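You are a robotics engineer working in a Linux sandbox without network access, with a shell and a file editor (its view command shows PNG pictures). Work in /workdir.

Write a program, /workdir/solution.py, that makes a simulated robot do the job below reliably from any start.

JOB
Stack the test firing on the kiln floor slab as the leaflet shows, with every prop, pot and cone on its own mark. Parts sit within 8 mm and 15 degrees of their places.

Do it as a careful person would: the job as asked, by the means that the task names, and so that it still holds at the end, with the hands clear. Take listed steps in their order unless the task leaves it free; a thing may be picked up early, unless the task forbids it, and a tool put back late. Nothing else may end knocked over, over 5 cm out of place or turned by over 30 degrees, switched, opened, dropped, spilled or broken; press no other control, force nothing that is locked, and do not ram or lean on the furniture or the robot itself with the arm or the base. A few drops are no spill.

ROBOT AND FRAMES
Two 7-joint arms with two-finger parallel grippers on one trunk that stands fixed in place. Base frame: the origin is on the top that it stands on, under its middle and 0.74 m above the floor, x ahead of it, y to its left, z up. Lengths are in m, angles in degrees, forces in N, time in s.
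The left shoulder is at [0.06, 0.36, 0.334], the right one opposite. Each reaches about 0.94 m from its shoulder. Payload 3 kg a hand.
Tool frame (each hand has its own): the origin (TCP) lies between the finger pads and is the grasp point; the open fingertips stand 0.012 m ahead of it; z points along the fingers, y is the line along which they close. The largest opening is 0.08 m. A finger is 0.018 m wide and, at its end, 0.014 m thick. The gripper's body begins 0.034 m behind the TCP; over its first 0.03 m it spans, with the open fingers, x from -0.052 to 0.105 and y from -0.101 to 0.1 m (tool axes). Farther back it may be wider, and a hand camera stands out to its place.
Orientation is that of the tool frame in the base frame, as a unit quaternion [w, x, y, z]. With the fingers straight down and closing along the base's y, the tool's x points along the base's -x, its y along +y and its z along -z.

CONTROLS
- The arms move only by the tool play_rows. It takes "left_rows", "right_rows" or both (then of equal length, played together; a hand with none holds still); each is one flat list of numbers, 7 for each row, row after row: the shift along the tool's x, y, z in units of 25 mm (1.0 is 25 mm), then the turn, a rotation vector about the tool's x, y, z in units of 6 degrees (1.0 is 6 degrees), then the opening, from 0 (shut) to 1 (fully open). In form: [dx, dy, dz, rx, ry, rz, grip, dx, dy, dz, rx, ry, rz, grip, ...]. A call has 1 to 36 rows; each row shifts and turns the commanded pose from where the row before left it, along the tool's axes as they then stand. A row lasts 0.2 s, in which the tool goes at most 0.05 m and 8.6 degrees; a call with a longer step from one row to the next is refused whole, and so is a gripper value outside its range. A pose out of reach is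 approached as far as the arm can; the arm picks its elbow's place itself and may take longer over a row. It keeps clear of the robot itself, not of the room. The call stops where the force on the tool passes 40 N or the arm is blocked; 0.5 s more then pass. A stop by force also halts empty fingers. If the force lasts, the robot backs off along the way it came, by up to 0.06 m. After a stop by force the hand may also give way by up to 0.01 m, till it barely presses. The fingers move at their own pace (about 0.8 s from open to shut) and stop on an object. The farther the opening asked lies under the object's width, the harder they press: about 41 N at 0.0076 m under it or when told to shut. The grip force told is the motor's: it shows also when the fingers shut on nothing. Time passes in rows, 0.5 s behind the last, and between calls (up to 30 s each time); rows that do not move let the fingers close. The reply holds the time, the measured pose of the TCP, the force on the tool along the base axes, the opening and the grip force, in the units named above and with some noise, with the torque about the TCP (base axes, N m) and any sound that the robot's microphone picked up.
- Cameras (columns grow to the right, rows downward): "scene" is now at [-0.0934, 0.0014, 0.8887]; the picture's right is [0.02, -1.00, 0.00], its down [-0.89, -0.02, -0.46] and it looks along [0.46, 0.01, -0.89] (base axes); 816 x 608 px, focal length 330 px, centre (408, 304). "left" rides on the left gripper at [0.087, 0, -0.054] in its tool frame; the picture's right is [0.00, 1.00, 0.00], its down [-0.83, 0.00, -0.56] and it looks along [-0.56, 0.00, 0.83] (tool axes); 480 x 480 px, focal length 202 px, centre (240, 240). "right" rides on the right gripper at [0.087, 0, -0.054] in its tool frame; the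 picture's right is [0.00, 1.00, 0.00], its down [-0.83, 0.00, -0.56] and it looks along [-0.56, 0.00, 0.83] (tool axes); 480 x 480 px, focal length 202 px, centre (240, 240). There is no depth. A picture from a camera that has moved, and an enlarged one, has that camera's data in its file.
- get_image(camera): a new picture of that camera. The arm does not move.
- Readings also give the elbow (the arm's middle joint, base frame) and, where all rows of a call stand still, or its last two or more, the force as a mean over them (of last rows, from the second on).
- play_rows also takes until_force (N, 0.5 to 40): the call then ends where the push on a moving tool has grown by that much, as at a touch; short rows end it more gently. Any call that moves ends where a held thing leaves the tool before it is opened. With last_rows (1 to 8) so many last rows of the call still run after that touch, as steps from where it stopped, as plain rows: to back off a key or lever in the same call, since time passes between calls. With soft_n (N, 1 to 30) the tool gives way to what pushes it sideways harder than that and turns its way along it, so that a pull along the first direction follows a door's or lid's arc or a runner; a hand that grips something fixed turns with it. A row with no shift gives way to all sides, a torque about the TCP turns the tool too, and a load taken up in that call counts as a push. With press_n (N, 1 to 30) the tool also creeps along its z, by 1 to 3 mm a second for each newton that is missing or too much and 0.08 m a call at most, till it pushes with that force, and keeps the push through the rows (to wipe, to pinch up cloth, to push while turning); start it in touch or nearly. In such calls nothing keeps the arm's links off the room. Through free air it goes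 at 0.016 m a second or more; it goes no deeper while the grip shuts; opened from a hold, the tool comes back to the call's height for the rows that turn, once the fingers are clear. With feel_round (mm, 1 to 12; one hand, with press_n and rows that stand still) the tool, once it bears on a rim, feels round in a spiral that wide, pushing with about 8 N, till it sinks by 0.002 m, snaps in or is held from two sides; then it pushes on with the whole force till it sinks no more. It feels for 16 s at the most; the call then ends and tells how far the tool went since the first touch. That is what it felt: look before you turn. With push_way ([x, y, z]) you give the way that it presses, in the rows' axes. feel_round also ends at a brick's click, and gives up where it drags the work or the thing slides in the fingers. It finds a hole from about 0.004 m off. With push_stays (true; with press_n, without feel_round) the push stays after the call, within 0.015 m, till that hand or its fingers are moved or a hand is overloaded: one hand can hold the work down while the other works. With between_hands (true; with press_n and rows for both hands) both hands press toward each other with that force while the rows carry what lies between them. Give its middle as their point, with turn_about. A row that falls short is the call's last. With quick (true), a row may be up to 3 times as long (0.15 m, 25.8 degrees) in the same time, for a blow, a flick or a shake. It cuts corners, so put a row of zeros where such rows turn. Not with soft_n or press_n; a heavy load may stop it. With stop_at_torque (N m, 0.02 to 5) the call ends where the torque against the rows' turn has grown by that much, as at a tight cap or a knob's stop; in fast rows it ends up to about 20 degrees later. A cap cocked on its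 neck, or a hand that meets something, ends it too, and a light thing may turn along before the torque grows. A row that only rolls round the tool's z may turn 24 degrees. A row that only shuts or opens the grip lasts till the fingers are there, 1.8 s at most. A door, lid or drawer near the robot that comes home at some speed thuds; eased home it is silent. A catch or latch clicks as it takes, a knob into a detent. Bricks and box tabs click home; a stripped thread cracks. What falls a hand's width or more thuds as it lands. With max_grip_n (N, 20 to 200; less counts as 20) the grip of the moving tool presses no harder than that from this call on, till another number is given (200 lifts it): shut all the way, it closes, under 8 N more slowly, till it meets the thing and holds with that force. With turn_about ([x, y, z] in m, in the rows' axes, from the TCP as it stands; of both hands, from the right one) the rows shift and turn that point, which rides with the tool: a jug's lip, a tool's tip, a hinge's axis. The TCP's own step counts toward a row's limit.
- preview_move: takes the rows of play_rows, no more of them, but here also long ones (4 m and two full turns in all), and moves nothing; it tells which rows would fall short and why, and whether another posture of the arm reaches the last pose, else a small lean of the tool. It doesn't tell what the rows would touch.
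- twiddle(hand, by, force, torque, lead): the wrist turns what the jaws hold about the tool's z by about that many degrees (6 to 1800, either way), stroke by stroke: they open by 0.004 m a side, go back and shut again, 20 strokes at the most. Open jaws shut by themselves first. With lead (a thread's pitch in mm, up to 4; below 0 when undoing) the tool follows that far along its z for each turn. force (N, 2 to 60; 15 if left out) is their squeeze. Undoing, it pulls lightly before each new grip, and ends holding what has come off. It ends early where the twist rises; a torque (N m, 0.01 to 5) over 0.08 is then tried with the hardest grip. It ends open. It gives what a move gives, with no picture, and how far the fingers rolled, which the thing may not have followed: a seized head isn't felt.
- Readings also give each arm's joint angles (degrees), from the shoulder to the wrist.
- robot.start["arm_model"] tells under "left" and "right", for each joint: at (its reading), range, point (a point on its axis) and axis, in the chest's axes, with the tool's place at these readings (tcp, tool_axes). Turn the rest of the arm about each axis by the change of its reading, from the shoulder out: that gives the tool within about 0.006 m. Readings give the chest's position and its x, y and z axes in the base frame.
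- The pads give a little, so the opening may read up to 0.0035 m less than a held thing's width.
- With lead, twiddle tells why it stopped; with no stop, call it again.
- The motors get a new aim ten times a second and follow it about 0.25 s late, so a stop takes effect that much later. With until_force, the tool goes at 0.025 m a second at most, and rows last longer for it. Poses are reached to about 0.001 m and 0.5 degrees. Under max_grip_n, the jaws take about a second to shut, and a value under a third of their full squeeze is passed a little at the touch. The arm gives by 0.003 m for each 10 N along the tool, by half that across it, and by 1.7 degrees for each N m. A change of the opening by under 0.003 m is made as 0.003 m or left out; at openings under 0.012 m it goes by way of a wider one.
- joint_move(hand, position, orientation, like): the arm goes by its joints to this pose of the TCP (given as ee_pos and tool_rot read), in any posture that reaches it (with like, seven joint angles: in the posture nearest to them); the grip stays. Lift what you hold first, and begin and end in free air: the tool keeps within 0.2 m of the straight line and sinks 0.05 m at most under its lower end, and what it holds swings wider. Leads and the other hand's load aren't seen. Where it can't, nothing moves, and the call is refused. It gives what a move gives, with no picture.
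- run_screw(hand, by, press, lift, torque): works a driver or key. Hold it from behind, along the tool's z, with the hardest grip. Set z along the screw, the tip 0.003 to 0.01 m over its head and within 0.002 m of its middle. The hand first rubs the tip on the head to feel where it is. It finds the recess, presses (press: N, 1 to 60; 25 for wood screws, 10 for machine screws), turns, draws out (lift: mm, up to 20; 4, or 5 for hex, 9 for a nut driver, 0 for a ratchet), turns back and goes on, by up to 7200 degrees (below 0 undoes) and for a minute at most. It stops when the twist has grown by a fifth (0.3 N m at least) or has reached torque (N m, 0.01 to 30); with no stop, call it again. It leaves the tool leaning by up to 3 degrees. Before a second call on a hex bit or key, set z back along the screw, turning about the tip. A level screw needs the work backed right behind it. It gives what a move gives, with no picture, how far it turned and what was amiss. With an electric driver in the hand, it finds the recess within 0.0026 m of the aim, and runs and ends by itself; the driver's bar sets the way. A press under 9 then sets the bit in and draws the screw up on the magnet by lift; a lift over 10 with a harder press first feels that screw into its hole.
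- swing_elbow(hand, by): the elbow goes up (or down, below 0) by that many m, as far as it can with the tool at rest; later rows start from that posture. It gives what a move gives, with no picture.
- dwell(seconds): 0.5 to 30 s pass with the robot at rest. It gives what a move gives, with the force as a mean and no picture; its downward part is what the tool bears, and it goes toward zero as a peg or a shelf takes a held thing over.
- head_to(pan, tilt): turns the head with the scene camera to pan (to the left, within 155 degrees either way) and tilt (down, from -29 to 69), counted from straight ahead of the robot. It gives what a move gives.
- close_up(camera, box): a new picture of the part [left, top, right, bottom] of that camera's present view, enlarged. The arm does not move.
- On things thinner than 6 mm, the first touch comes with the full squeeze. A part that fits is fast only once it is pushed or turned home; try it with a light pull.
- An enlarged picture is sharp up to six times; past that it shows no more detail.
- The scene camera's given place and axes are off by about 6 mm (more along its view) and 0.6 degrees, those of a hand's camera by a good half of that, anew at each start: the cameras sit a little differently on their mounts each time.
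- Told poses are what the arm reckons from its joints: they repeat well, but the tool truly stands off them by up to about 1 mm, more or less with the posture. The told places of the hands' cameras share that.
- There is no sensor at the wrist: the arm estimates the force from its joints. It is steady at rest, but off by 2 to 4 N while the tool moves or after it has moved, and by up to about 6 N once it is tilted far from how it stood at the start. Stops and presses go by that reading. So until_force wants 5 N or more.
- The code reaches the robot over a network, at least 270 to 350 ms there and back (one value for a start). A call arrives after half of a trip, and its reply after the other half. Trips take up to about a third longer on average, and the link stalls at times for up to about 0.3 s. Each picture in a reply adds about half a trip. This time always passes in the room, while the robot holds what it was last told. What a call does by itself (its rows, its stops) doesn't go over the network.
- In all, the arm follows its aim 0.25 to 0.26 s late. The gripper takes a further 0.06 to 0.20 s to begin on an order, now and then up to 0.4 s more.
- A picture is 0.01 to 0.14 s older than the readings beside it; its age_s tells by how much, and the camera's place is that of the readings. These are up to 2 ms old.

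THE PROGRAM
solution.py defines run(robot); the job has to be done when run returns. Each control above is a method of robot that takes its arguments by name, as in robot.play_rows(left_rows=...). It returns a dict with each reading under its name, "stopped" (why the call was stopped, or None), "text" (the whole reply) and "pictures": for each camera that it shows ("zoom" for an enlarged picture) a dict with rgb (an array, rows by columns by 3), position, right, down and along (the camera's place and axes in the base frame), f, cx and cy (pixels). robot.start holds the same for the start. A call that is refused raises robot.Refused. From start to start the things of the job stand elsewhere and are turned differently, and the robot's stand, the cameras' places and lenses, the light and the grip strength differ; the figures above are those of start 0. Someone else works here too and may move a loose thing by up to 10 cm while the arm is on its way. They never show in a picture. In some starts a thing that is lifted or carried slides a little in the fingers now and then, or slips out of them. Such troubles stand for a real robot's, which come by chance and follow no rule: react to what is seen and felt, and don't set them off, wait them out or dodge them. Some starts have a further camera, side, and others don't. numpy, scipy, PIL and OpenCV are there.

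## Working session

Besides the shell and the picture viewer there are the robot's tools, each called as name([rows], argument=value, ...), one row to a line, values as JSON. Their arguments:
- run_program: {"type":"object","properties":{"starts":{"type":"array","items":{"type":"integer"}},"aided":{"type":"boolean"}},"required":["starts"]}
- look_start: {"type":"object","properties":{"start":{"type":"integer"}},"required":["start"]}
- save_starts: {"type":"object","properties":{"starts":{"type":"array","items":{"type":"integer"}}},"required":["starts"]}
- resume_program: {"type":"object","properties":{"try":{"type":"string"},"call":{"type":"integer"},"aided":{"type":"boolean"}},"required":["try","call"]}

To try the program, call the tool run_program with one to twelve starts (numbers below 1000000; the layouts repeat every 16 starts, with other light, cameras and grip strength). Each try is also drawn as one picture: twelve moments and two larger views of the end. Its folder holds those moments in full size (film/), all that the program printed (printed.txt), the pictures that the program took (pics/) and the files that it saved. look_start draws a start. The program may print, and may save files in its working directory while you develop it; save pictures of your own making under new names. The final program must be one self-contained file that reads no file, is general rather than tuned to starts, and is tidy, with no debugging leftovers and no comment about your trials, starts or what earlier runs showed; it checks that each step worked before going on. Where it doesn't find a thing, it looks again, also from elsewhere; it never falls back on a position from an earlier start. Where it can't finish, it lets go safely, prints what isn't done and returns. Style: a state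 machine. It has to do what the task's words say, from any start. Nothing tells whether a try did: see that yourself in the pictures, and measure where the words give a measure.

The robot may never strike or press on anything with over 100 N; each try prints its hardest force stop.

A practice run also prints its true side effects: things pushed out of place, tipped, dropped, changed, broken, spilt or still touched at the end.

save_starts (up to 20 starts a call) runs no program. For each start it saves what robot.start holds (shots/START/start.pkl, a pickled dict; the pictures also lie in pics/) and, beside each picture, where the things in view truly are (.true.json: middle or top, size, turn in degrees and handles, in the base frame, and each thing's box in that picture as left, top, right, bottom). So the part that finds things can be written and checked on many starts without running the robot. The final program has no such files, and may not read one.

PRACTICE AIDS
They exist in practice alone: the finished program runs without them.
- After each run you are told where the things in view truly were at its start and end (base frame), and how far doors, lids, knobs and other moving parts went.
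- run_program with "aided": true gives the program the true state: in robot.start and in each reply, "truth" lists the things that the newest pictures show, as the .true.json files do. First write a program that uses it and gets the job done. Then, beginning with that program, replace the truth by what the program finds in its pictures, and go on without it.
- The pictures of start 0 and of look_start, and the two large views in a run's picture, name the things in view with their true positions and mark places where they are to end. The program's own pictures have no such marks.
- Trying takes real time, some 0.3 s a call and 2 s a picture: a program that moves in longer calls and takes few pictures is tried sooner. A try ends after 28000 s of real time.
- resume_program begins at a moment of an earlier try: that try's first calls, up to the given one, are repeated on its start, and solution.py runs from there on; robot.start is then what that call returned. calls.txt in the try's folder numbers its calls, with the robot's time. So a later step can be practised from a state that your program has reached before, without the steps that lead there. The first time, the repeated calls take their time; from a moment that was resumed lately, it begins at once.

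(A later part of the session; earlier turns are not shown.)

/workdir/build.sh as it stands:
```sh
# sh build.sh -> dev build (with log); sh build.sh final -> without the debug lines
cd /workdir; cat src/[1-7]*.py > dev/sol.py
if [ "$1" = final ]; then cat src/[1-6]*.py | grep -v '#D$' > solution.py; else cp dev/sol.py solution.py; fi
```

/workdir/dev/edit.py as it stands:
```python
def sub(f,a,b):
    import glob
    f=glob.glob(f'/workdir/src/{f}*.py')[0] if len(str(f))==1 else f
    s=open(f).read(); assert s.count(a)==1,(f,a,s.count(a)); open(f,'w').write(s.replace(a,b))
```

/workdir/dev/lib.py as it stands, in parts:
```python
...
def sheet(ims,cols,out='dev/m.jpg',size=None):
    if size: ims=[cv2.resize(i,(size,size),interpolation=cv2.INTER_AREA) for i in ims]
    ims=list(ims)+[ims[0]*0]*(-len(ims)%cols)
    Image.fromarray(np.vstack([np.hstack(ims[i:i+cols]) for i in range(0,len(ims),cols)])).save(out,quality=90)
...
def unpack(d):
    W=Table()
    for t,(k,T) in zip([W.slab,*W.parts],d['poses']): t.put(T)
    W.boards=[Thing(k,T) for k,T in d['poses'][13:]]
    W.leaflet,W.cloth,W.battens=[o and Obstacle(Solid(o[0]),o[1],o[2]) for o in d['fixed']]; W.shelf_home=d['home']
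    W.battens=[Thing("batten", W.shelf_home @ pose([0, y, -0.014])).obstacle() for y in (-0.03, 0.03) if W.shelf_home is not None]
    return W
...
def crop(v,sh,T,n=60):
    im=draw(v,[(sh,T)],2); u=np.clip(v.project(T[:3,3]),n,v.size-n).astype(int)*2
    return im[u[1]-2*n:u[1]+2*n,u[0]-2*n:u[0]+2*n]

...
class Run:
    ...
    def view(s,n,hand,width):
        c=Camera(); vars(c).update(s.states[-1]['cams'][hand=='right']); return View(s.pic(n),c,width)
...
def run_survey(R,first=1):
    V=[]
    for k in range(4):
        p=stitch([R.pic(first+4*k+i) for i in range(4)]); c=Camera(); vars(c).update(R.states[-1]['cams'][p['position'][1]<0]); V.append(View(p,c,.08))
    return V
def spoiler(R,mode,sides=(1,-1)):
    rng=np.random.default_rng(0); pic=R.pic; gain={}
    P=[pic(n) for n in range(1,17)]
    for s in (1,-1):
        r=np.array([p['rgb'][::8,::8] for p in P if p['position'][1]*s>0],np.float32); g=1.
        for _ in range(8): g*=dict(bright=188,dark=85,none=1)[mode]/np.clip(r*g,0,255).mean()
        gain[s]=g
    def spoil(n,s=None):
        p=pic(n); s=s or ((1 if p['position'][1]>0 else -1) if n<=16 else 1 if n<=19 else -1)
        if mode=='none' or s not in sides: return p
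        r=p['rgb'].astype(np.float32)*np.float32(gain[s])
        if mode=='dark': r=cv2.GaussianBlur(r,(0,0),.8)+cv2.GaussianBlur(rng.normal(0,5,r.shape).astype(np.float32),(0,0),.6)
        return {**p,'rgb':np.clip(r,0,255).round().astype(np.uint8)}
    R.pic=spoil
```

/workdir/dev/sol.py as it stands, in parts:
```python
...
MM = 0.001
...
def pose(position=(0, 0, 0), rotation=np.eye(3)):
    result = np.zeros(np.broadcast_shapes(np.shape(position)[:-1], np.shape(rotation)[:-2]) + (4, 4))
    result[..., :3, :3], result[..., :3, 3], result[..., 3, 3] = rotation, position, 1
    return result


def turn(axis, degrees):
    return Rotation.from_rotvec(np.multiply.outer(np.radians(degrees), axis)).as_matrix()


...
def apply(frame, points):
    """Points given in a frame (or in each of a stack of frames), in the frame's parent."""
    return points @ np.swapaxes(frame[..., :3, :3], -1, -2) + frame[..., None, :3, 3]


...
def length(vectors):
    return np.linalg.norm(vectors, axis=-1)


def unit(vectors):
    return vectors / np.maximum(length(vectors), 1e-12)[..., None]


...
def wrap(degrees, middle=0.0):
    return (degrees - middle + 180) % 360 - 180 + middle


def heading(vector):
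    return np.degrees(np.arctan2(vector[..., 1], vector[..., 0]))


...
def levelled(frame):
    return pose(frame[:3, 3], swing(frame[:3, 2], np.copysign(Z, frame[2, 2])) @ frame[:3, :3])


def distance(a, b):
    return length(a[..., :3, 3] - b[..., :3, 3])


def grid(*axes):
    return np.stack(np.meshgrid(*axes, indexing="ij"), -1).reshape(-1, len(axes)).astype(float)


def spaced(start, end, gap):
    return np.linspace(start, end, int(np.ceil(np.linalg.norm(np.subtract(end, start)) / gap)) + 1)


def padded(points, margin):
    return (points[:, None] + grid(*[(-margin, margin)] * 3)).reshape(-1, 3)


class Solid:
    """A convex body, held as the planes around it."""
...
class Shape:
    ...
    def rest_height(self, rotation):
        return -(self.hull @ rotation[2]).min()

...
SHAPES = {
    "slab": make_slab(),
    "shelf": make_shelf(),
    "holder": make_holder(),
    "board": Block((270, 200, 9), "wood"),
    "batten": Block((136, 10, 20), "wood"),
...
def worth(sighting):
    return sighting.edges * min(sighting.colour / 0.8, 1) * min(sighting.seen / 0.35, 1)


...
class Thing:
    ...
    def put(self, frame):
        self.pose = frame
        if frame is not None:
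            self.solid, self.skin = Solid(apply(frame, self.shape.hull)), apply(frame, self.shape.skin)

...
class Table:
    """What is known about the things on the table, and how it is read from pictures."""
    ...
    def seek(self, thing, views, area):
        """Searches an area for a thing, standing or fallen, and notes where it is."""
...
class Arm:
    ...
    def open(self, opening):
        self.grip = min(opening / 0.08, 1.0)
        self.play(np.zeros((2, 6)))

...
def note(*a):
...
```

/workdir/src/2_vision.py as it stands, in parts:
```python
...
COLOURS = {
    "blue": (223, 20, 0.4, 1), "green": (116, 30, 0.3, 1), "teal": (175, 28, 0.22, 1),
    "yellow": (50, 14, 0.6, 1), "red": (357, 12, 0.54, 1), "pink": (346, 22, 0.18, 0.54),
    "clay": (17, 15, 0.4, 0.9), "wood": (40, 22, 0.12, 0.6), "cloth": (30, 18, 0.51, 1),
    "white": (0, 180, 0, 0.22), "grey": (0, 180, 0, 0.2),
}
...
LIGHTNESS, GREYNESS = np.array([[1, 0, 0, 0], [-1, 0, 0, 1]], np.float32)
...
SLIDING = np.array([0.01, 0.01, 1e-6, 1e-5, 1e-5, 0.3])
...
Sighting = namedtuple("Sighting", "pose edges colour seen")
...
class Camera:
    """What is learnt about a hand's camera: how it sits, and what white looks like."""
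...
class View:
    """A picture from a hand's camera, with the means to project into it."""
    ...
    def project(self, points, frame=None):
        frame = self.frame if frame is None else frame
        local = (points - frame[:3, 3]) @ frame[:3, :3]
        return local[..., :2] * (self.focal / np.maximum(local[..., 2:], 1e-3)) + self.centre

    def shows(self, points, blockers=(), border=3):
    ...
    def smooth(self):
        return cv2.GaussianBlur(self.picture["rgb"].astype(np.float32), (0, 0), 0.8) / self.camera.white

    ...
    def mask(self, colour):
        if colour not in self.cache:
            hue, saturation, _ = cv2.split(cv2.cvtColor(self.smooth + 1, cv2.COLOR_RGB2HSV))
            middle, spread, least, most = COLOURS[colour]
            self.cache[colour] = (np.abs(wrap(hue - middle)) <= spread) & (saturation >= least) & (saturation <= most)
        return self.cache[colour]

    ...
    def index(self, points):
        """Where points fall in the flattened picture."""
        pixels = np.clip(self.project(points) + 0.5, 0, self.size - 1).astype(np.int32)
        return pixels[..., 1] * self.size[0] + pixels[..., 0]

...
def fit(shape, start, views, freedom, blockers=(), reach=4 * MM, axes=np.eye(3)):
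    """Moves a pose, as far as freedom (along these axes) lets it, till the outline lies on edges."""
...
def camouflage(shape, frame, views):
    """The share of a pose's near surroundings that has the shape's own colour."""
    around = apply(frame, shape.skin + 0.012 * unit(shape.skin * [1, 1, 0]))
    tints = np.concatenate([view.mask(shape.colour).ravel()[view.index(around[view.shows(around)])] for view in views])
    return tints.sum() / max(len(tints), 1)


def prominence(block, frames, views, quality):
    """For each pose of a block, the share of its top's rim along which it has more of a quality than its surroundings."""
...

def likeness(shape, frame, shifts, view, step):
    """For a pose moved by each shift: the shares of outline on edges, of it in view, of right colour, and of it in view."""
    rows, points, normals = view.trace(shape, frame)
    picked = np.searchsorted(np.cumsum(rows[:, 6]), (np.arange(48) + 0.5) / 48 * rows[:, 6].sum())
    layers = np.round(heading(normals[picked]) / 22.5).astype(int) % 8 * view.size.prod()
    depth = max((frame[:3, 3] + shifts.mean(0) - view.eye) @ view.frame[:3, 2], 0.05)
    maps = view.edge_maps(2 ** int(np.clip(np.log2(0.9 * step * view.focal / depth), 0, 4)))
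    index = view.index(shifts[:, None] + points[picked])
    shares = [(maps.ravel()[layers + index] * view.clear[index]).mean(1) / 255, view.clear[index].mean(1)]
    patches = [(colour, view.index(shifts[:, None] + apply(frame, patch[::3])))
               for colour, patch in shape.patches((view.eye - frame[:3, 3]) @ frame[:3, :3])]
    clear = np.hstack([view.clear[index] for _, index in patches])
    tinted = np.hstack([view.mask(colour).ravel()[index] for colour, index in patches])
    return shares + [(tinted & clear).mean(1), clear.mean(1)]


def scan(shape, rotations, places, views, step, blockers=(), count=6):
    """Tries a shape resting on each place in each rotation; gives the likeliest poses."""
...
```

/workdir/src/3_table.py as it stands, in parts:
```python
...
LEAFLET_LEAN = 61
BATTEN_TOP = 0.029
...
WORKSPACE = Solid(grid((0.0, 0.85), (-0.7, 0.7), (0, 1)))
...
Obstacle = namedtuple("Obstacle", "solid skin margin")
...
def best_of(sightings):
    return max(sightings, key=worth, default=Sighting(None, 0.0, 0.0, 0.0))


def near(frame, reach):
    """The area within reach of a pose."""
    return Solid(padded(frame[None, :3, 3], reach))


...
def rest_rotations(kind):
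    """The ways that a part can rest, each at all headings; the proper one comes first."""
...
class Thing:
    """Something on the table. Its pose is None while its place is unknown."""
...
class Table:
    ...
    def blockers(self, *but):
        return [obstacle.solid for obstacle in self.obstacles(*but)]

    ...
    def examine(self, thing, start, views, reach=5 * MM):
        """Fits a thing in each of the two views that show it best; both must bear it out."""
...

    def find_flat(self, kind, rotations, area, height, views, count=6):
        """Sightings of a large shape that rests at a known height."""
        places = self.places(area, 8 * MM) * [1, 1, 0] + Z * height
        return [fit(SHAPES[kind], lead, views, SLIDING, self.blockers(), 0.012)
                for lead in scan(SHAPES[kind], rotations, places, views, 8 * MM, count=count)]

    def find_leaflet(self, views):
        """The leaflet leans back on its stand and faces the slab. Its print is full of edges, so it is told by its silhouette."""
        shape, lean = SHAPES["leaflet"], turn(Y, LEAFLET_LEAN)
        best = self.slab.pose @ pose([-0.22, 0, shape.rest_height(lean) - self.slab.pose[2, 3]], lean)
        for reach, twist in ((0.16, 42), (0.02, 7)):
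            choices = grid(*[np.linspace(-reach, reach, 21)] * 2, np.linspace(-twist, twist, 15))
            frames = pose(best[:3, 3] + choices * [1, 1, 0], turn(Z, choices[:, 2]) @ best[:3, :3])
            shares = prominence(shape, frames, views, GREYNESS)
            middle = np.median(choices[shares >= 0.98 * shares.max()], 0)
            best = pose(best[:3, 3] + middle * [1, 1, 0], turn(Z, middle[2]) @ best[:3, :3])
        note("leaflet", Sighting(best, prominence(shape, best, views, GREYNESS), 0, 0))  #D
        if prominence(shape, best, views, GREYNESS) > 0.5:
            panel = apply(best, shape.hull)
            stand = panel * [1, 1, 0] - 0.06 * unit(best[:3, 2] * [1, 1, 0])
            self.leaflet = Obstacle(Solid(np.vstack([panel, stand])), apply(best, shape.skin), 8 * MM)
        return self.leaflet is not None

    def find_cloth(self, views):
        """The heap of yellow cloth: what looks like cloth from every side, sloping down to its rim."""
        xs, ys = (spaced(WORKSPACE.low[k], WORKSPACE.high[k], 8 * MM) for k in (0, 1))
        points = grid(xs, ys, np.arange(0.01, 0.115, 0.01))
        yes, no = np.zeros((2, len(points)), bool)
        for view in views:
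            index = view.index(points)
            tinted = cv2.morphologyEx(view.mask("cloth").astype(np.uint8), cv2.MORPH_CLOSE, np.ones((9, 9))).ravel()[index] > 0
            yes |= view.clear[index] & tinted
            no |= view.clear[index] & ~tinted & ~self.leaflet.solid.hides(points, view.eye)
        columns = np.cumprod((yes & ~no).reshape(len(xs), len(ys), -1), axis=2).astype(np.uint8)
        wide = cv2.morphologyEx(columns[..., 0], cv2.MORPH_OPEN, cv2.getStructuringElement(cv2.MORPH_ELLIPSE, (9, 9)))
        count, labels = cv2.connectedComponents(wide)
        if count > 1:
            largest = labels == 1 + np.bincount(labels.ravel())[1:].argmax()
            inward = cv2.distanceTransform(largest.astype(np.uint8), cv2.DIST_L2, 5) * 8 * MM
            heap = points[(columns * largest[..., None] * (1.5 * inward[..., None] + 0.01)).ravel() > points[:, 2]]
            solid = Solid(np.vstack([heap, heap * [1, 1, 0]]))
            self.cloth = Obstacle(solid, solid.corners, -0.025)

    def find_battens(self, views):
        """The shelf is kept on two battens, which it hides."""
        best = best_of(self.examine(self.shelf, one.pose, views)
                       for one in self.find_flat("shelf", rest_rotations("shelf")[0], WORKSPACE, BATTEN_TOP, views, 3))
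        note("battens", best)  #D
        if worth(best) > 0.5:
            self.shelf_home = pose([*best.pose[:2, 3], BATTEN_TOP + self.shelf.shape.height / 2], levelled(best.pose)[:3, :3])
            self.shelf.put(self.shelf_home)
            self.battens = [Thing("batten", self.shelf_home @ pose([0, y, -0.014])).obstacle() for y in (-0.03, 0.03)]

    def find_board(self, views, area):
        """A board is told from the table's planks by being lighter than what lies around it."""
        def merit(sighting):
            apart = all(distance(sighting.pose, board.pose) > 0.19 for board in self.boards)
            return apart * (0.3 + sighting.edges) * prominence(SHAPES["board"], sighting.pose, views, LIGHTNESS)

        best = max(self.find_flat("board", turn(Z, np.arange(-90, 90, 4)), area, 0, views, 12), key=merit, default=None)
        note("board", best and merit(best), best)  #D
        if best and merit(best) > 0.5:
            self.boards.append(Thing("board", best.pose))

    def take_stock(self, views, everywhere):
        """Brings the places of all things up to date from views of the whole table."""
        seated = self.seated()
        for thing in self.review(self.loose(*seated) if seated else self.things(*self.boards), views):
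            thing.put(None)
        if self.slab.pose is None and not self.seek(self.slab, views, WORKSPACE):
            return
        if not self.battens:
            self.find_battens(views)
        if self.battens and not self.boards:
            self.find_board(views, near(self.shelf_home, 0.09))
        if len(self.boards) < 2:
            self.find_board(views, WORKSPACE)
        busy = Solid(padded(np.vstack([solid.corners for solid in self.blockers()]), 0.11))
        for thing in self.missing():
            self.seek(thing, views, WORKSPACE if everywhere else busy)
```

View /workdir/dev/m.jpg

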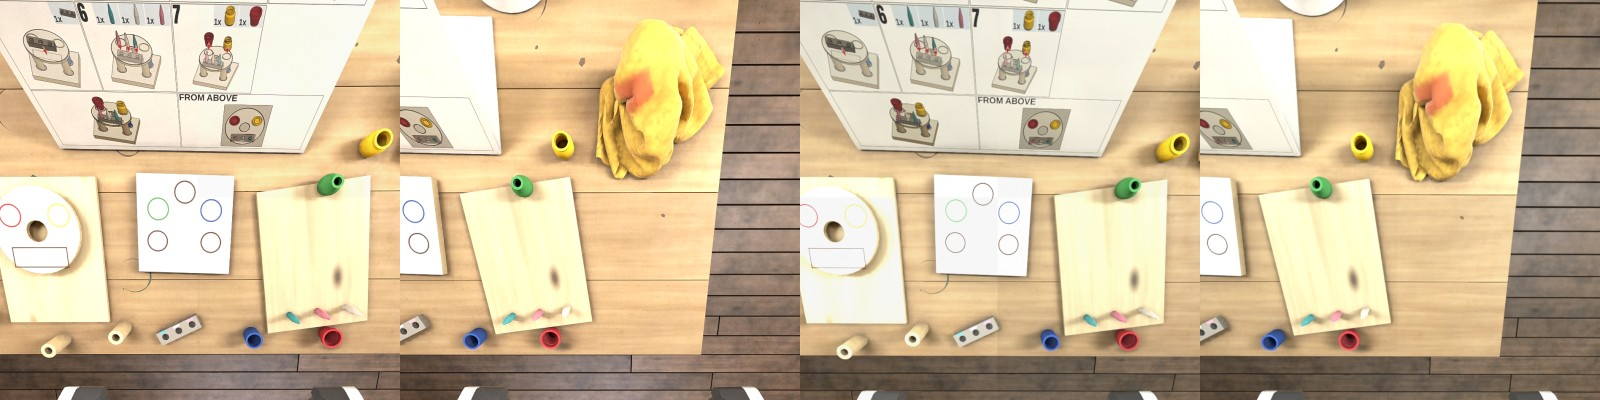

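```bash
cd /workdir && cat > dev/e1.py <<'EOF'
from edit import sub
import re
sub(2,'''def likeness(shape''','''def silhouette(block, start, reach, twist, views, quality, others=()):
    """Searches so far around a pose, and apart from other such blocks, for where a block stands out most."""
    for span, gap, arc, notch in ((reach, 0.016, twist, 6), (0.02, 2 * MM, 7, 1)):
        places = start[:3, 3] + grid(*[spaced(-span, span, gap)] * 2, [0])
        for other in others:
            places = places[length(places - other[:3, 3]) > 1.9 * block.half[1]]
        frames = pose(places, turn(Z, spaced(-arc, arc, notch))[:, None] @ start[:3, :3])
        shares = np.array([prominence(block, row, views, quality) for row in frames])
        leads = frames[shares >= 0.98 * shares.max()]
        start = leads[np.abs(apply(leads - leads.mean(0), block.hull)).sum((1, 2)).argmin()]
    return start, prominence(block, start, views, quality)


def likeness(shape''')
sub(2,'''"wood": (40, 22, 0.12, 0.6), "cloth": (30, 18, 0.51, 1)''','''"wood": (42, 24, 0.12, 0.6), "cloth": (37, 25, 0.51, 1)''')
f='/workdir/src/3_table.py'; s=open(f).read()
a=s.index('    def find_flat'); b=s.index('    def find_cloth')
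s=s[:a]+'''    def find_leaflet(self, views):
        """The leaflet leans back on its stand and faces the slab."""
        shape, lean = SHAPES["leaflet"], turn(Y, LEAFLET_LEAN)
        behind = levelled(self.slab.pose) @ pose([-0.22, 0, shape.rest_height(lean) - self.slab.pose[2, 3]], lean)
        frame, share = silhouette(shape, behind, 0.16, 42, views, GREYNESS)
        note("leaflet", Sighting(frame, share, 0, 0))  #D
        if share > 0.35:
            panel = apply(frame, shape.hull)
            stand = panel * [1, 1, 0] - 0.06 * unit(frame[:3, 2] * [1, 1, 0])
            self.leaflet = Obstacle(Solid(np.vstack([panel, stand])), apply(frame, shape.skin), 8 * MM)
        return self.leaflet is not None

'''+s[b:]
a=s.index('        best = best_of(self.examine(self.shelf, one.pose, views)'); b=s.index('        note("battens"')
s=s[:a]+'''        shape, places = self.shelf.shape, self.places(WORKSPACE, 8 * MM) * [1, 1, 0] + Z * BATTEN_TOP
        best = best_of(self.examine(self.shelf, fit(shape, lead, views, SLIDING, self.blockers(), 0.012).pose, views)
                       for lead in scan(shape, rest_rotations("shelf")[0], places, views, 8 * MM, count=3))
'''+s[b:]
a=s.index('    def find_board'); b=s.index('    def take_stock')
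s=s[:a]+'''    def find_board(self, views, around, reach):
        """A board is told from the table's planks by being lighter than what lies around it."""
        shape = SHAPES["board"]
        start = pose([*around[:2, 3], shape.height / 2])
        frame, share = silhouette(shape, start, reach, 90, views, LIGHTNESS, [board.pose for board in self.boards])
        sighting = fit(shape, frame, views, SLIDING, self.blockers())
        note("board", share, sighting)  #D
        if share * (0.3 + sighting.edges) > 0.45:
            self.boards.append(Thing("board", sighting.pose))

'''+s[b:]
s=s.replace('self.find_board(views, near(self.shelf_home, 0.09))','self.find_board(views, self.shelf_home, 0.09)').replace('self.find_board(views, WORKSPACE)','self.find_board(views, self.slab.pose, 0.42)')
open(f,'w').write(s)
f='/workdir/dev/lib.py'; s=open(f).read()
a=s.index("        r=np.array([p['rgb'][::8,::8]"); b=s.index("        gain[s]=g")
s=s[:a]+'''        T=unpack([x for x in R.states if x['state']=='CHOOSE'][0]).slab.pose; pts=apply(T,grid(spaced(-.07,.07,.01),spaced(-.07,.07,.01),[.009]))
        val=np.concatenate([v.picture['rgb'].reshape(-1,3)[v.index(pts[v.shows(pts)])][:,1] for v in (View(p,Camera(),.08) for p in P if p['position'][1]*s>0)])
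        g=dict(bright=325,dark=135,none=1)[mode]/np.median(val)
'''+s[b:]
open(f,'w').write(s)
EOF
python3 dev/e1.py; sh build.sh
L=$(ls runs | grep '^01[89]' | grep -v 3019; echo 017_start14); export OMP_NUM_THREADS=1 OPENBLAS_NUM_THREADS=1; (python3 dev/t30.py bright '(1,)' $L > dev/o1.txt 2>&1 & python3 dev/t30.py bright '(-1,)' $L > dev/o2.txt 2>&1; wait) 
```

```text
Still running in the background as job /tmp/bash_jobs.1000/aed9619794a1 (pid 13877).
```

```bash
cd /workdir; cut -c12- dev/o1.txt dev/o2.txt; cat /tmp/bash_jobs.1000/aed9619794a1/stderr
```

```text
start2000 cal1.1 cal0.2 boards [0, 0] [0.84, 0.87] leaf 17 [0.56, 0.6] cloth 966 1554 43s
start2004 cal0.8 cal0.3 boards [0, 0] [0.9, 0.89] leaf 5 [0.64, 0.75] cloth 1021 1393 39s
start2006 cal0.8 cal0.1 boards [0, 0] [0.9, 0.84] leaf 3 [0.64, 0.74] cloth 1307 1410 45s
start2007 cal0.5 cal0.1 boards [0, 0] [0.9, 0.9] leaf 3 [0.74, 0.74] cloth 466 1374 44s
start2009 cal1.5 cal0.2 holder:566 boards [0, 0] [0.88, 0.87] leaf 2 [0.73, 0.74] cloth 1412 1397 57s
start2010 cal1.9 cal0.1 boards [0, 0] [0.89, 0.89] leaf 8 [0.7, 0.72] cloth 1448 1610 33s
start2013 cal2.1 cal0.3 boards [1, 1] [0.88, 0.9] leaf 7 [0.73, 0.74] cloth None 1283 39s
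start3009 cal0.7 cal0.2 prop:None boards [0, 1] [0.9, 0.88] leaf 1 [0.72, 0.76] cloth 1128 1375 44s
start3010 cal0.9 cal0.0 boards [0, 0] [0.9, 0.83] leaf 2 [0.73, 0.74] cloth 1149 1394 37s
start3011 cal0.8 cal0.2 boards [0, 0] [0.88, 0.83] leaf 1 [0.7, 0.75] cloth 1135 1399 37s
start3013 cal0.8 cal0.3 boards [0, 0] [0.9, 0.86] leaf 86 [0.74, 0.74] cloth 1415 1415 34s
start3016 cal0.4 cal0.6 boards [0, 0] [0.86, 0.84] leaf 3 [0.74, 0.77] cloth 1501 1405 39s
start3020 cal0.3 cal0.1 boards [0, 0] [0.9, 0.89] leaf 3 [0.67, 0.75] cloth 1462 1439 35s
start14 cal1.0 cal0.4 prop:None boards [0, 0] [0.9, 0.88] leaf 3 [0.74, 0.74] cloth 634 1410 51s
start2000 cal1.1 cal0.2 prop:None prop:None prop:None boards [0, 0] [0.84, 0.87] leaf 18 [0.6, 0.61] cloth 1549 1554 57s
start2004 cal0.8 cal0.3 prop:None boards [0, 0] [0.9, 0.89] leaf 5 [0.64, 0.75] cloth 1379 1393 47s
start2006 cal0.8 cal0.1 prop:None boards [0, 0] [0.9, 0.84] leaf 3 [0.64, 0.76] cloth 1392 1410 44s
start2007 cal0.5 cal0.1 boards [0, 0] [0.9, 0.9] leaf 5 [0.73, 0.75] cloth 1374 1374 54s
start2009 cal1.5 cal0.2 prop:None boards [0, 0] [0.88, 0.88] leaf 4 [0.74, 0.74] cloth 1397 1397 41s
start2010 cal1.9 cal0.1 prop:None prop:None boards [0, 0] [0.89, 0.89] leaf 8 [0.7, 0.72] cloth 1607 1610 49s
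start2013 cal2.1 cal0.3 prop:158 prop:None boards [1, 1] [0.88, 0.9] leaf 7 [0.75, 0.74] cloth 1357 1283 50s
start3009 cal0.7 cal0.2 prop:None boards [0, 1] [0.9, 0.88] leaf 1 [0.65, 0.76] cloth 1374 1375 49s
start3010 cal0.9 cal0.0 boards [0, 0] [0.9, 0.83] leaf 2 [0.73, 0.74] cloth 1394 1394 38s
start3011 cal0.8 cal0.2 boards [0, 0] [0.89, 0.83] leaf 1 [0.7, 0.75] cloth 1420 1399 34s
start3013 cal0.8 cal0.3 boards [0, 0] [0.9, 0.86] leaf 89 [0.74, 0.75] cloth 1415 1415 33s
start3016 cal0.4 cal0.6 prop:None boards [0, 0] [0.86, 0.85] leaf 4 [0.73, 0.76] cloth 1405 1405 45s
start3020 cal0.3 cal0.1 prop:None prop:None boards [0, 0] [0.9, 0.89] leaf 3 [0.67, 0.75] cloth 1429 1439 48s
start14 cal1.0 cal0.4 prop:None boards [0, 0] [0.9, 0.88] leaf 3 [0.73, 0.74] cloth 1410 1410 44s
```

```bash
cd /workdir && cat > dev/t34.py <<'EOF'
from lib import *
ims=[]
for d in('018_start2000','018_start2010','018_start2013','019_start3020'):
  for mode in('none','bright'):
    R=Run(d); spoiler(R,mode,(-1,)); V=run_survey(R); W=unpack([s for s in R.states if s['state']=='CHOOSE'][0])
    if mode=='bright':
        for v in V:
            if v.eye[1]<0: v.camera.white=np.ones(3,np.float32)
    for th in W.parts[-3:]:
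        T=th.pose; s=W.examine(th,T,V,5*MM); area=near(T,.08)
        leads=scan(th.shape,np.eye(3)[None],W.places(area,3*MM,th),V,3*MM,W.blockers(th))
        print(d,mode,fmt(s),'worth %.2f cam %.2f'%(worth(s),camouflage(th.shape,s.pose,V)),[round(distance(l,T)/MM) for l in leads])
        if mode=='bright':
            v=min((v for v in V if v.shows(T[None,:3,3])[0]),key=lambda v:length(v.eye-T[:3,3])); u=np.clip(v.project(T[:3,3]),60,v.size-60).astype(int)
            sl=np.s_[u[1]-60:u[1]+60,u[0]-60:u[0]+60]; im=np.clip(v.picture['rgb'][sl],0,255).astype(np.uint8)
            ims+=[im,im*v.mask('wood')[sl][...,None]]
sheet(ims,8,size=180)
EOF
python3 dev/t34.py
```

```text
018_start2000 none <(343.3 -194.4 39.0 yaw0 tilt0.0) e0.91 c1.00 s0.36> worth 0.91 cam 1.00 [0, 92, 31, 48, 101, 102]
018_start2000 none <(486.3 -135.0 30.0 yaw0 tilt0.0) e0.87 c1.00 s1.00> worth 0.87 cam 1.00 [3, 35, 30, 78, 84, 82]
018_start2000 none <(419.1 -195.1 30.0 yaw-0 tilt0.0) e0.80 c0.82 s1.00> worth 0.80 cam 0.96 [0, 47, 72, 84, 103, 70]
018_start2000 bright <(343.4 -194.4 39.0 yaw0 tilt0.0) e0.89 c0.12 s0.38> worth 0.13 cam 0.67 [3, 90, 31, 48, 96, 105]
018_start2000 bright <(489.4 -133.4 30.0 yaw0 tilt0.0) e0.84 c0.50 s1.00> worth 0.53 cam 0.99 [3, 35, 30, 84, 80, 80]
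018_start2000 bright <(419.7 -195.6 30.0 yaw-0 tilt0.0) e0.64 c0.32 s1.00> worth 0.25 cam 0.85 [0, 47, 84, 72, 76, 103]
018_start2010 none <(623.2 -139.6 30.0 yaw0 tilt0.0) e0.92 c1.00 s1.00> worth 0.92 cam 1.00 [0, 74, 29, 82, 24, 100]
018_start2010 none <(621.7 -240.9 30.0 yaw0 tilt0.0) e0.88 c1.00 s1.00> worth 0.88 cam 1.00 [0, 21, 46, 92, 101, 105]
018_start2010 none <(574.8 -348.9 30.0 yaw0 tilt0.0) e0.88 c1.00 s1.00> worth 0.88 cam 1.00 [0, 31, 36, 21, 23, 111]
018_start2010 bright <(623.2 -139.6 30.0 yaw0 tilt0.0) e0.91 c0.53 s1.00> worth 0.61 cam 0.98 [0, 74, 82, 29, 24, 81]
018_start2010 bright <(622.0 -241.4 30.0 yaw-0 tilt0.0) e0.87 c0.32 s1.00> worth 0.35 cam 0.95 [3, 46, 70, 92, 103, 105]
018_start2010 bright <(574.8 -349.0 30.0 yaw0 tilt0.0) e0.89 c0.34 s1.00> worth 0.38 cam 0.92 [0, 36, 80, 111, 31, 86]
018_start2013 none <(463.3 -385.5 30.0 yaw0 tilt0.0) e0.91 c1.00 s1.00> worth 0.91 cam 1.00 [0, 21, 37, 87, 61, 76]
018_start2013 none <(639.3 -199.1 39.0 yaw-0 tilt0.0) e0.88 c1.00 s1.00> worth 0.88 cam 1.00 [0, 79, 95, 83, 82, 61]
018_start2013 none <(664.6 108.7 30.0 yaw0 tilt0.0) e0.83 c1.00 s1.00> worth 0.83 cam 1.00 [0, 28, 59, 20, 81, 93]
018_start2013 bright <(463.3 -385.5 30.0 yaw0 tilt0.0) e0.91 c0.28 s1.00> worth 0.32 cam 0.94 [0, 30, 27, 90, 57, 88]
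018_start2013 bright <(639.1 -199.7 39.0 yaw-0 tilt0.0) e0.87 c0.33 s1.00> worth 0.36 cam 0.73 [3, 79, 95, 82, 95, 79]
018_start2013 bright <(664.6 108.7 30.0 yaw0 tilt0.0) e0.83 c1.00 s1.00> worth 0.83 cam 1.00 [0, 28, 59, 23, 81, 93]
019_start3020 none <(694.2 79.3 30.0 yaw0 tilt0.0) e0.90 c1.00 s1.00> worth 0.90 cam 1.00 [0, 27, 28, 73, 75, 50]
019_start3020 none <(436.8 -418.8 30.0 yaw0 tilt0.0) e0.84 c1.00 s1.00> worth 0.84 cam 1.00 [0, 23, 40, 83, 43, 30]
019_start3020 none <(592.8 -434.4 30.0 yaw-0 tilt0.0) e0.81 c1.00 s1.00> worth 0.81 cam 1.00 [0, 42, 28, 23, 20, 32]
019_start3020 bright <(694.2 79.3 30.0 yaw0 tilt0.0) e0.90 c1.00 s1.00> worth 0.90 cam 1.00 [0, 27, 28, 73, 73, 50]
019_start3020 bright <(436.8 -418.8 30.0 yaw0 tilt0.0) e0.82 c0.32 s1.00> worth 0.33 cam 0.97 [3, 40, 27, 83, 22, 43]
019_start3020 bright <(591.9 -434.0 30.0 yaw-0 tilt0.0) e0.81 c0.34 s1.00> worth 0.35 cam 0.95 [4, 42, 28, 28, 23, 17]
```

View /workdir/dev/m.jpg

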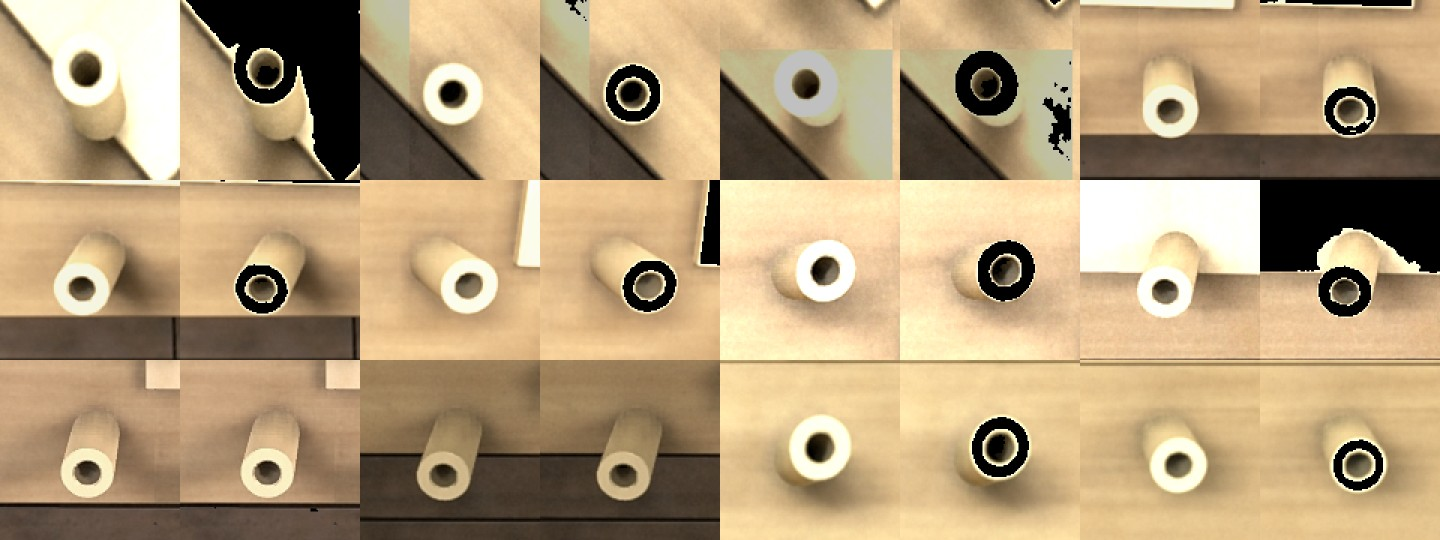

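```bash
cd /workdir && cat > dev/e1.py <<'EOF'
from edit import sub
sub(2,'''            # In the shade, pale things take on the table's tint, and the depth of a pot shows no colour at all.
            shaded = view.mask("wood").ravel()[index] if colour in ("white", "grey") else view.smooth.reshape(-1, 3)[index].max(1) < 25
            colour_hits += np.maximum(view.mask(colour).ravel()[index], 0.6 * shaded).sum(), len(index)
''','''            true, faded = (view.mask(name).ravel()[index] for name in (colour, FADED.get(colour, "black")))
            colour_hits += np.maximum(true, 0.6 * faded).sum(), len(index)
''')
sub(2,'''# Qualities of a pixel''','''# Pale things take on the table's tint in the shade, and wood burns out in glare; all else fades to black.
FADED = {"white": "wood", "grey": "wood", "wood": "white"}
# Qualities of a pixel''')
sub(2,'''        if colour not in self.cache:
            hue, saturation, _ = cv2.split(cv2.cvtColor(self.smooth + 1, cv2.COLOR_RGB2HSV))
            middle, spread, least, most = COLOURS[colour]
            self.cache[colour] = (np.abs(wrap(hue - middle)) <= spread) & (saturation >= least) & (saturation <= most)
''','''        if colour not in self.cache:
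            hue, saturation, value = cv2.split(cv2.cvtColor(self.smooth + 1, cv2.COLOR_RGB2HSV))
            self.cache["black"] = value < 25
            for name, (middle, spread, least, most) in COLOURS.items():
                self.cache[name] = (np.abs(wrap(hue - middle)) <= spread) & (saturation >= least) & (saturation <= most)
''')
EOF
python3 dev/e1.py; sh build.sh
L=$(ls runs | grep '^01[89]' | grep -v 3019; echo 017_start14); export OMP_NUM_THREADS=1 OPENBLAS_NUM_THREADS=1; ( (python3 dev/t30.py none '()' $L 019_start3019 015_start29 016_start27 016_start35 017_start6 017_start8 017_start18; python3 dev/t30.py dark '(-1,)' 018_start2006 018_start2009 018_start2000) > dev/o1.txt 2>&1 & (python3 dev/t30.py bright '(-1,)' $L;  python3 dev/t30.py dark '(1,)' $L) > dev/o2.txt 2>&1; wait) 
```

```text
Still running in the background as job /tmp/bash_jobs.1000/973b4322d70c (pid 13971).
```

```bash
cd /workdir && cat dev/o1.txt dev/o2.txt | sed 's/ cal[0-9.]*//g; s/0[0-9][0-9]_start//; s/ leaf [0-9]* / /; s/cloth.*//'; cat /tmp/bash_jobs.1000/973b4322d70c/stderr
```

```text
none 2000 boards [0, 0] [0.84, 0.87] [0.6, 0.61] 
none 2004 boards [0, 0] [0.9, 0.89] [0.64, 0.75] 
none 2006 boards [0, 0] [0.9, 0.84] [0.64, 0.74] 
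none 2007 boards [0, 0] [0.9, 0.9] [0.73, 0.74] 
none 2009 boards [0, 0] [0.88, 0.88] [0.73, 0.74] 
none 2010 boards [0, 0] [0.89, 0.89] [0.7, 0.71] 
none 2013 boards [1, 1] [0.88, 0.9] [0.73, 0.74] 
none 3009 boards [0, 1] [0.9, 0.88] [0.68, 0.76] 
none 3010 red:9 boards [0, 54] [0.9, 0.7] [0.73, 0.74] 
none 3011 boards [0, 0] [0.88, 0.83] [0.7, 0.75] 
none 3013 boards [0, 0] [0.9, 0.86] [0.74, 0.74] 
none 3016 boards [0, 0] [0.86, 0.85] [0.73, 0.76] 
none 3020 boards [0, 0] [0.9, 0.89] [0.67, 0.75] 
none 14 boards [0, 0] [0.9, 0.88] [0.74, 0.74] 
none 3019 boards [0, 0] [0.89, 0.82] [0.63, 0.69] 
none 29 boards [0, 0] [0.88, 0.9] [0.74, 0.75] 
none 27 boards [0, 0] [0.89, 0.82] [0.61, 0.69] 
none 35 boards [0, 0] [0.89, 0.83] [0.74, 0.74] 
none 6 boards [0, 0] [0.9, 0.83] [0.74, 0.73] 
none 8 boards [0, 0] [0.87, 0.85] [0.74, 0.74] 
none 18 boards [0, 0] [0.9, 0.84] [0.74, 0.73] 
dark 2006 prop:None boards [0, 0] [0.9, 0.84] [0.65, 0.73] 
dark 2009 boards [0, 0] [0.88, 0.88] [0.74, 0.74] 
dark 2000 boards [0, 0] [0.84, 0.87] [0.6, 0.61] 
bright 2000 boards [0, 0] [0.84, 0.87] [0.6, 0.61] 
bright 2004 boards [0, 0] [0.9, 0.89] [0.64, 0.75] 
bright 2006 prop:4 boards [0, 0] [0.9, 0.84] [0.64, 0.76] 
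bright 2007 boards [0, 0] [0.9, 0.9] [0.73, 0.75] 
bright 2009 boards [0, 0] [0.88, 0.88] [0.74, 0.74] 
bright 2010 boards [0, 0] [0.89, 0.89] [0.7, 0.72] 
bright 2013 prop:158 boards [1, 1] [0.88, 0.9] [0.75, 0.74] 
bright 3009 boards [0, 1] [0.9, 0.88] [0.65, 0.76] 
bright 3010 boards [0, 0] [0.9, 0.83] [0.73, 0.74] 
bright 3011 boards [0, 0] [0.89, 0.83] [0.7, 0.75] 
bright 3013 boards [0, 0] [0.9, 0.86] [0.74, 0.75] 
bright 3016 boards [0, 0] [0.86, 0.85] [0.73, 0.76] 
bright 3020 boards [0, 0] [0.9, 0.89] [0.67, 0.75] 
bright 14 boards [0, 0] [0.9, 0.88] [0.73, 0.74] 
dark 2000 boards [0, 1] [0.84, 0.87] [0.59, 0.6] 
dark 2004 boards [0, 0] [0.9, 0.89] [0.65, 0.76] 
dark 2006 white:548 boards [0, 0] [0.9, 0.83] [0.64, 0.74] 
dark 2007 boards [0, 0] [0.9, 0.9] [0.74, 0.74] 
dark 2009 boards [0, 0] [0.88, 0.88] [0.73, 0.73] 
dark 2010 boards [0, 0] [0.89, 0.89] [0.69, 0.71] 
dark 2013 boards [1, 0] [0.88, 0.9] [0.73, 0.74] 
dark 3009 boards [0, 1] [0.9, 0.88] [0.68, 0.76] 
dark 3010 red:9 boards [0, 54] [0.9, 0.69] [0.73, 0.75] 
dark 3011 boards [0, 0] [0.88, 0.83] [0.7, 0.75] 
dark 3013 boards [0, 0] [0.9, 0.86] [0.74, 0.75] 
dark 3016 boards [0, 0] [0.86, 0.84] [0.73, 0.76] 
dark 3020 boards [0, 0] [0.9, 0.89] [0.68, 0.74] 
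dark 14 boards [0, 0] [0.9, 0.88] [0.72, 0.74] 
```

```bash
cd /workdir; cat > dev/e1.py <<'EOF'
from edit import sub
sub(2,'def prominence(block, frames, views, quality):','def prominence(block, frames, views, quality, slack=0.0):')
sub(2,'product(views, (5 * MM, 14 * MM))','product(views, (slack + 3 * MM, slack + 12 * MM))')
sub(2,'prominence(block, row, views, quality) for','prominence(block, row, views, quality, gap) for')
sub(2,'''    return start, prominence(block, start, views, quality)''','''    return start, shares.max()''')
sub(2,', quality, slack=0.0):',', quality, slack):')
sub(2,'((reach, 0.016, twist, 6), (0.02, 2 * MM, 7, 1))','((reach, 0.018, twist, 8), (0.048, 8 * MM, 12, 3), (0.016, 2 * MM, 5, 1))')
EOF
python3 dev/e1.py; sh build.sh; cat > dev/t33.py <<'EOF'
from lib import *
REF={0:(213,208,-45),1:(253,-2,3),2:(250,5,-1),3:(248,0,0),4:(258,0,1),5:(260,-19,0),6:(246,-18,5),7:(247,22,-1),8:(247,-18,2),9:(254,28,-2),10:(198,47,-3),11:(252,114,-1),12:(247,15,3),13:(254,-9,-6),14:(254,1,1),15:(250,7,-3)}
got=[]; sol.note=lambda *a: got.append(a[1])
D=list({x[4:]:x for x in sorted(os.listdir('runs')) if x[:3]>='015'}.values())[int(sys.argv[1])::2]
for mode in('none','bright','dark'):
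  rows=[]
  for d in D[::1 if mode=='none' else 2]:
        R=Run(d); spoiler(R,mode); V=run_survey(R); ref=unpack([s for s in R.states if s['state']=='CHOOSE'][0]); row=[]
        for VV in ([View(v.picture,Camera(),.08) for v in V],V):
            W=Table(); W.slab.put(ref.slab.pose); W.find_leaflet(VV); s=got[-1]; r=REF[int(d[9:])%16]
            row+=[length(s.pose[:2,3]/MM-r[:2]),abs(heading(s.pose[:3,2])-r[2]),s.edges]
        W.shelf.put(ref.shelf.pose); W.find_board(V,ref.shelf_home,.09); a=got[-1]; W.find_board(V,W.slab.pose,.42)
        row+=[len(W.boards),max(min(distance(b.pose,o.pose) for o in ref.boards)/MM for b in W.boards),min(a,got[-1])]
        if row[0]>12 or row[3]>8 or row[6]<2 or row[7]>3: print(mode,d,np.array(row))
        rows.append(row)
  print(mode,len(rows),np.min(rows,0),np.max(rows,0),flush=True)
EOF
cat > dev/t35.py <<'EOF'
from lib import *
ims=[]; DEV['echo']=True
for d,mode,side,k in(('018_start2013','bright',-1,'prop'),('018_start2006','dark',1,'white'),('018_start2006','dark',-1,'prop')):
    R=Run(d); spoiler(R,mode,(side,)); V=run_survey(R); W=unpack([s for s in R.states if s['state']=='CHOOSE'][0])
    if mode=='bright':
        for v in V:
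            if v.eye[1]*side>0: v.camera.white=np.ones(3,np.float32)
    ths=[t for t in W.parts if t.kind==k]; ref=[t.pose for t in ths]
    for t in ths: s=W.examine(t,t.pose,V); print('true',fmt(s),camouflage(t.shape,s.pose,V))
    for t in ths: t.put(None)
    busy = Solid(padded(np.vstack([solid.corners for solid in W.blockers()]), 0.11))
    for t in ths: W.seek(t,V,busy)
    found=[t.pose for t in ths if t.pose is not None]
    for T in [a for a in found if min(distance(a,b) for b in ref)>.01]+[b for b in ref if min(distance(a,b) for a in found)>.01]:
        v=min((v for v in V if v.shows(T[None,:3,3])[0]),key=lambda v:length(v.eye-T[:3,3])); ims.append(crop(v,SHAPES[k],T,70)); print(fmt(T),[bool(v.shows(T[None,:3,3],W.blockers(*ths))[0]) for v in V])
sheet(ims,len(ims))
EOF
export OMP_NUM_THREADS=1 OPENBLAS_NUM_THREADS=1; python3 dev/t33.py 0 > dev/o1.txt 2>&1 & python3 dev/t33.py 1; wait; cat dev/o1.txt; python3 dev/t35.py
```

```text
none 15 [1.21 0.04 0.63 0.08 0.06 0.71 2.   0.11 0.83] [6.49 0.93 0.76 3.59 0.89 0.76 2.   0.56 0.9 ]
bright 8 [1.58 0.06 0.65 0.15 0.06 0.71 2.   0.16 0.84] [6.49 0.89 0.76 3.4  0.89 0.76 2.   0.48 0.9 ]
dark 8 [1.58 0.06 0.66 0.15 0.06 0.71 2.   0.15 0.84] [6.59 0.89 0.76 2.91 0.89 0.76 2.   2.07 0.9 ]
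none 15 [1.29 0.01 0.6  0.35 0.01 0.61 2.   0.08 0.82] [7.15 1.32 0.75 2.86 0.84 0.75 2.   0.63 0.9 ]
bright 8 [0.83 0.01 0.6  0.69 0.01 0.61 2.   0.07 0.82] [5.44 0.47 0.75 2.69 0.84 0.75 2.   0.36 0.9 ]
dark 8 [0.78 0.01 0.59 0.69 0.01 0.62 2.   0.1  0.82] [4.54 0.47 0.75 4.12 0.58 0.75 2.   2.76 0.9 ]
true <(463.3 -385.5 30.0 yaw0 tilt0.0) e0.91 c0.71 s1.00> 0.9444444444444444
true <(639.1 -199.7 39.0 yaw-0 tilt0.0) e0.87 c0.73 s1.00> 0.732824427480916
true <(664.6 108.7 30.0 yaw0 tilt0.0) e0.83 c1.00 s1.00> 0.9956896551724138
None c0 p0 seek prop 0.65 (639.1 -199.7 39.0 yaw-0 tilt0.0) 
None c0 p0 seek prop 0.63 (664.6 108.7 30.0 yaw0 tilt0.0) 
None c0 p0 seek prop 0.40 (515.9 -102.7 14.6 yaw1 tilt88.7@1) 
(515.9 -102.7 14.6 yaw1 tilt88.7@1) [True, False, True, False]
(463.3 -385.3 30.0 yaw0 tilt0.0) [True, True, False, False]
true <(609.3 291.2 37.0 yaw-0 tilt0.0) e0.65 c1.00 s1.00> 0.17647058823529413
None c0 p0 seek white 0.62 (609.3 291.2 37.0 yaw-0 tilt0.0) 
true <(615.3 -440.2 31.2 yaw-0 tilt5.5@-153) e0.78 c1.00 s1.00> 1.0
true <(614.1 -89.5 30.0 yaw-0 tilt0.0) e0.88 c1.00 s1.00> 1.0
true <(621.8 -376.5 8.2 yaw-81 tilt92.4@92) e0.72 c1.00 s1.00> 1.0
None c0 p0 seek prop 0.68 (614.1 -89.5 30.0 yaw-0 tilt0.0) 
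None c0 p0 seek prop 0.58 (615.0 -440.3 31.1 yaw-0 tilt4.9@-152) 
None c0 p0 seek prop 0.40 None 
(620.9 -375.3 10.9 yaw-79 tilt92.0@92) [False, False, True, True]
```

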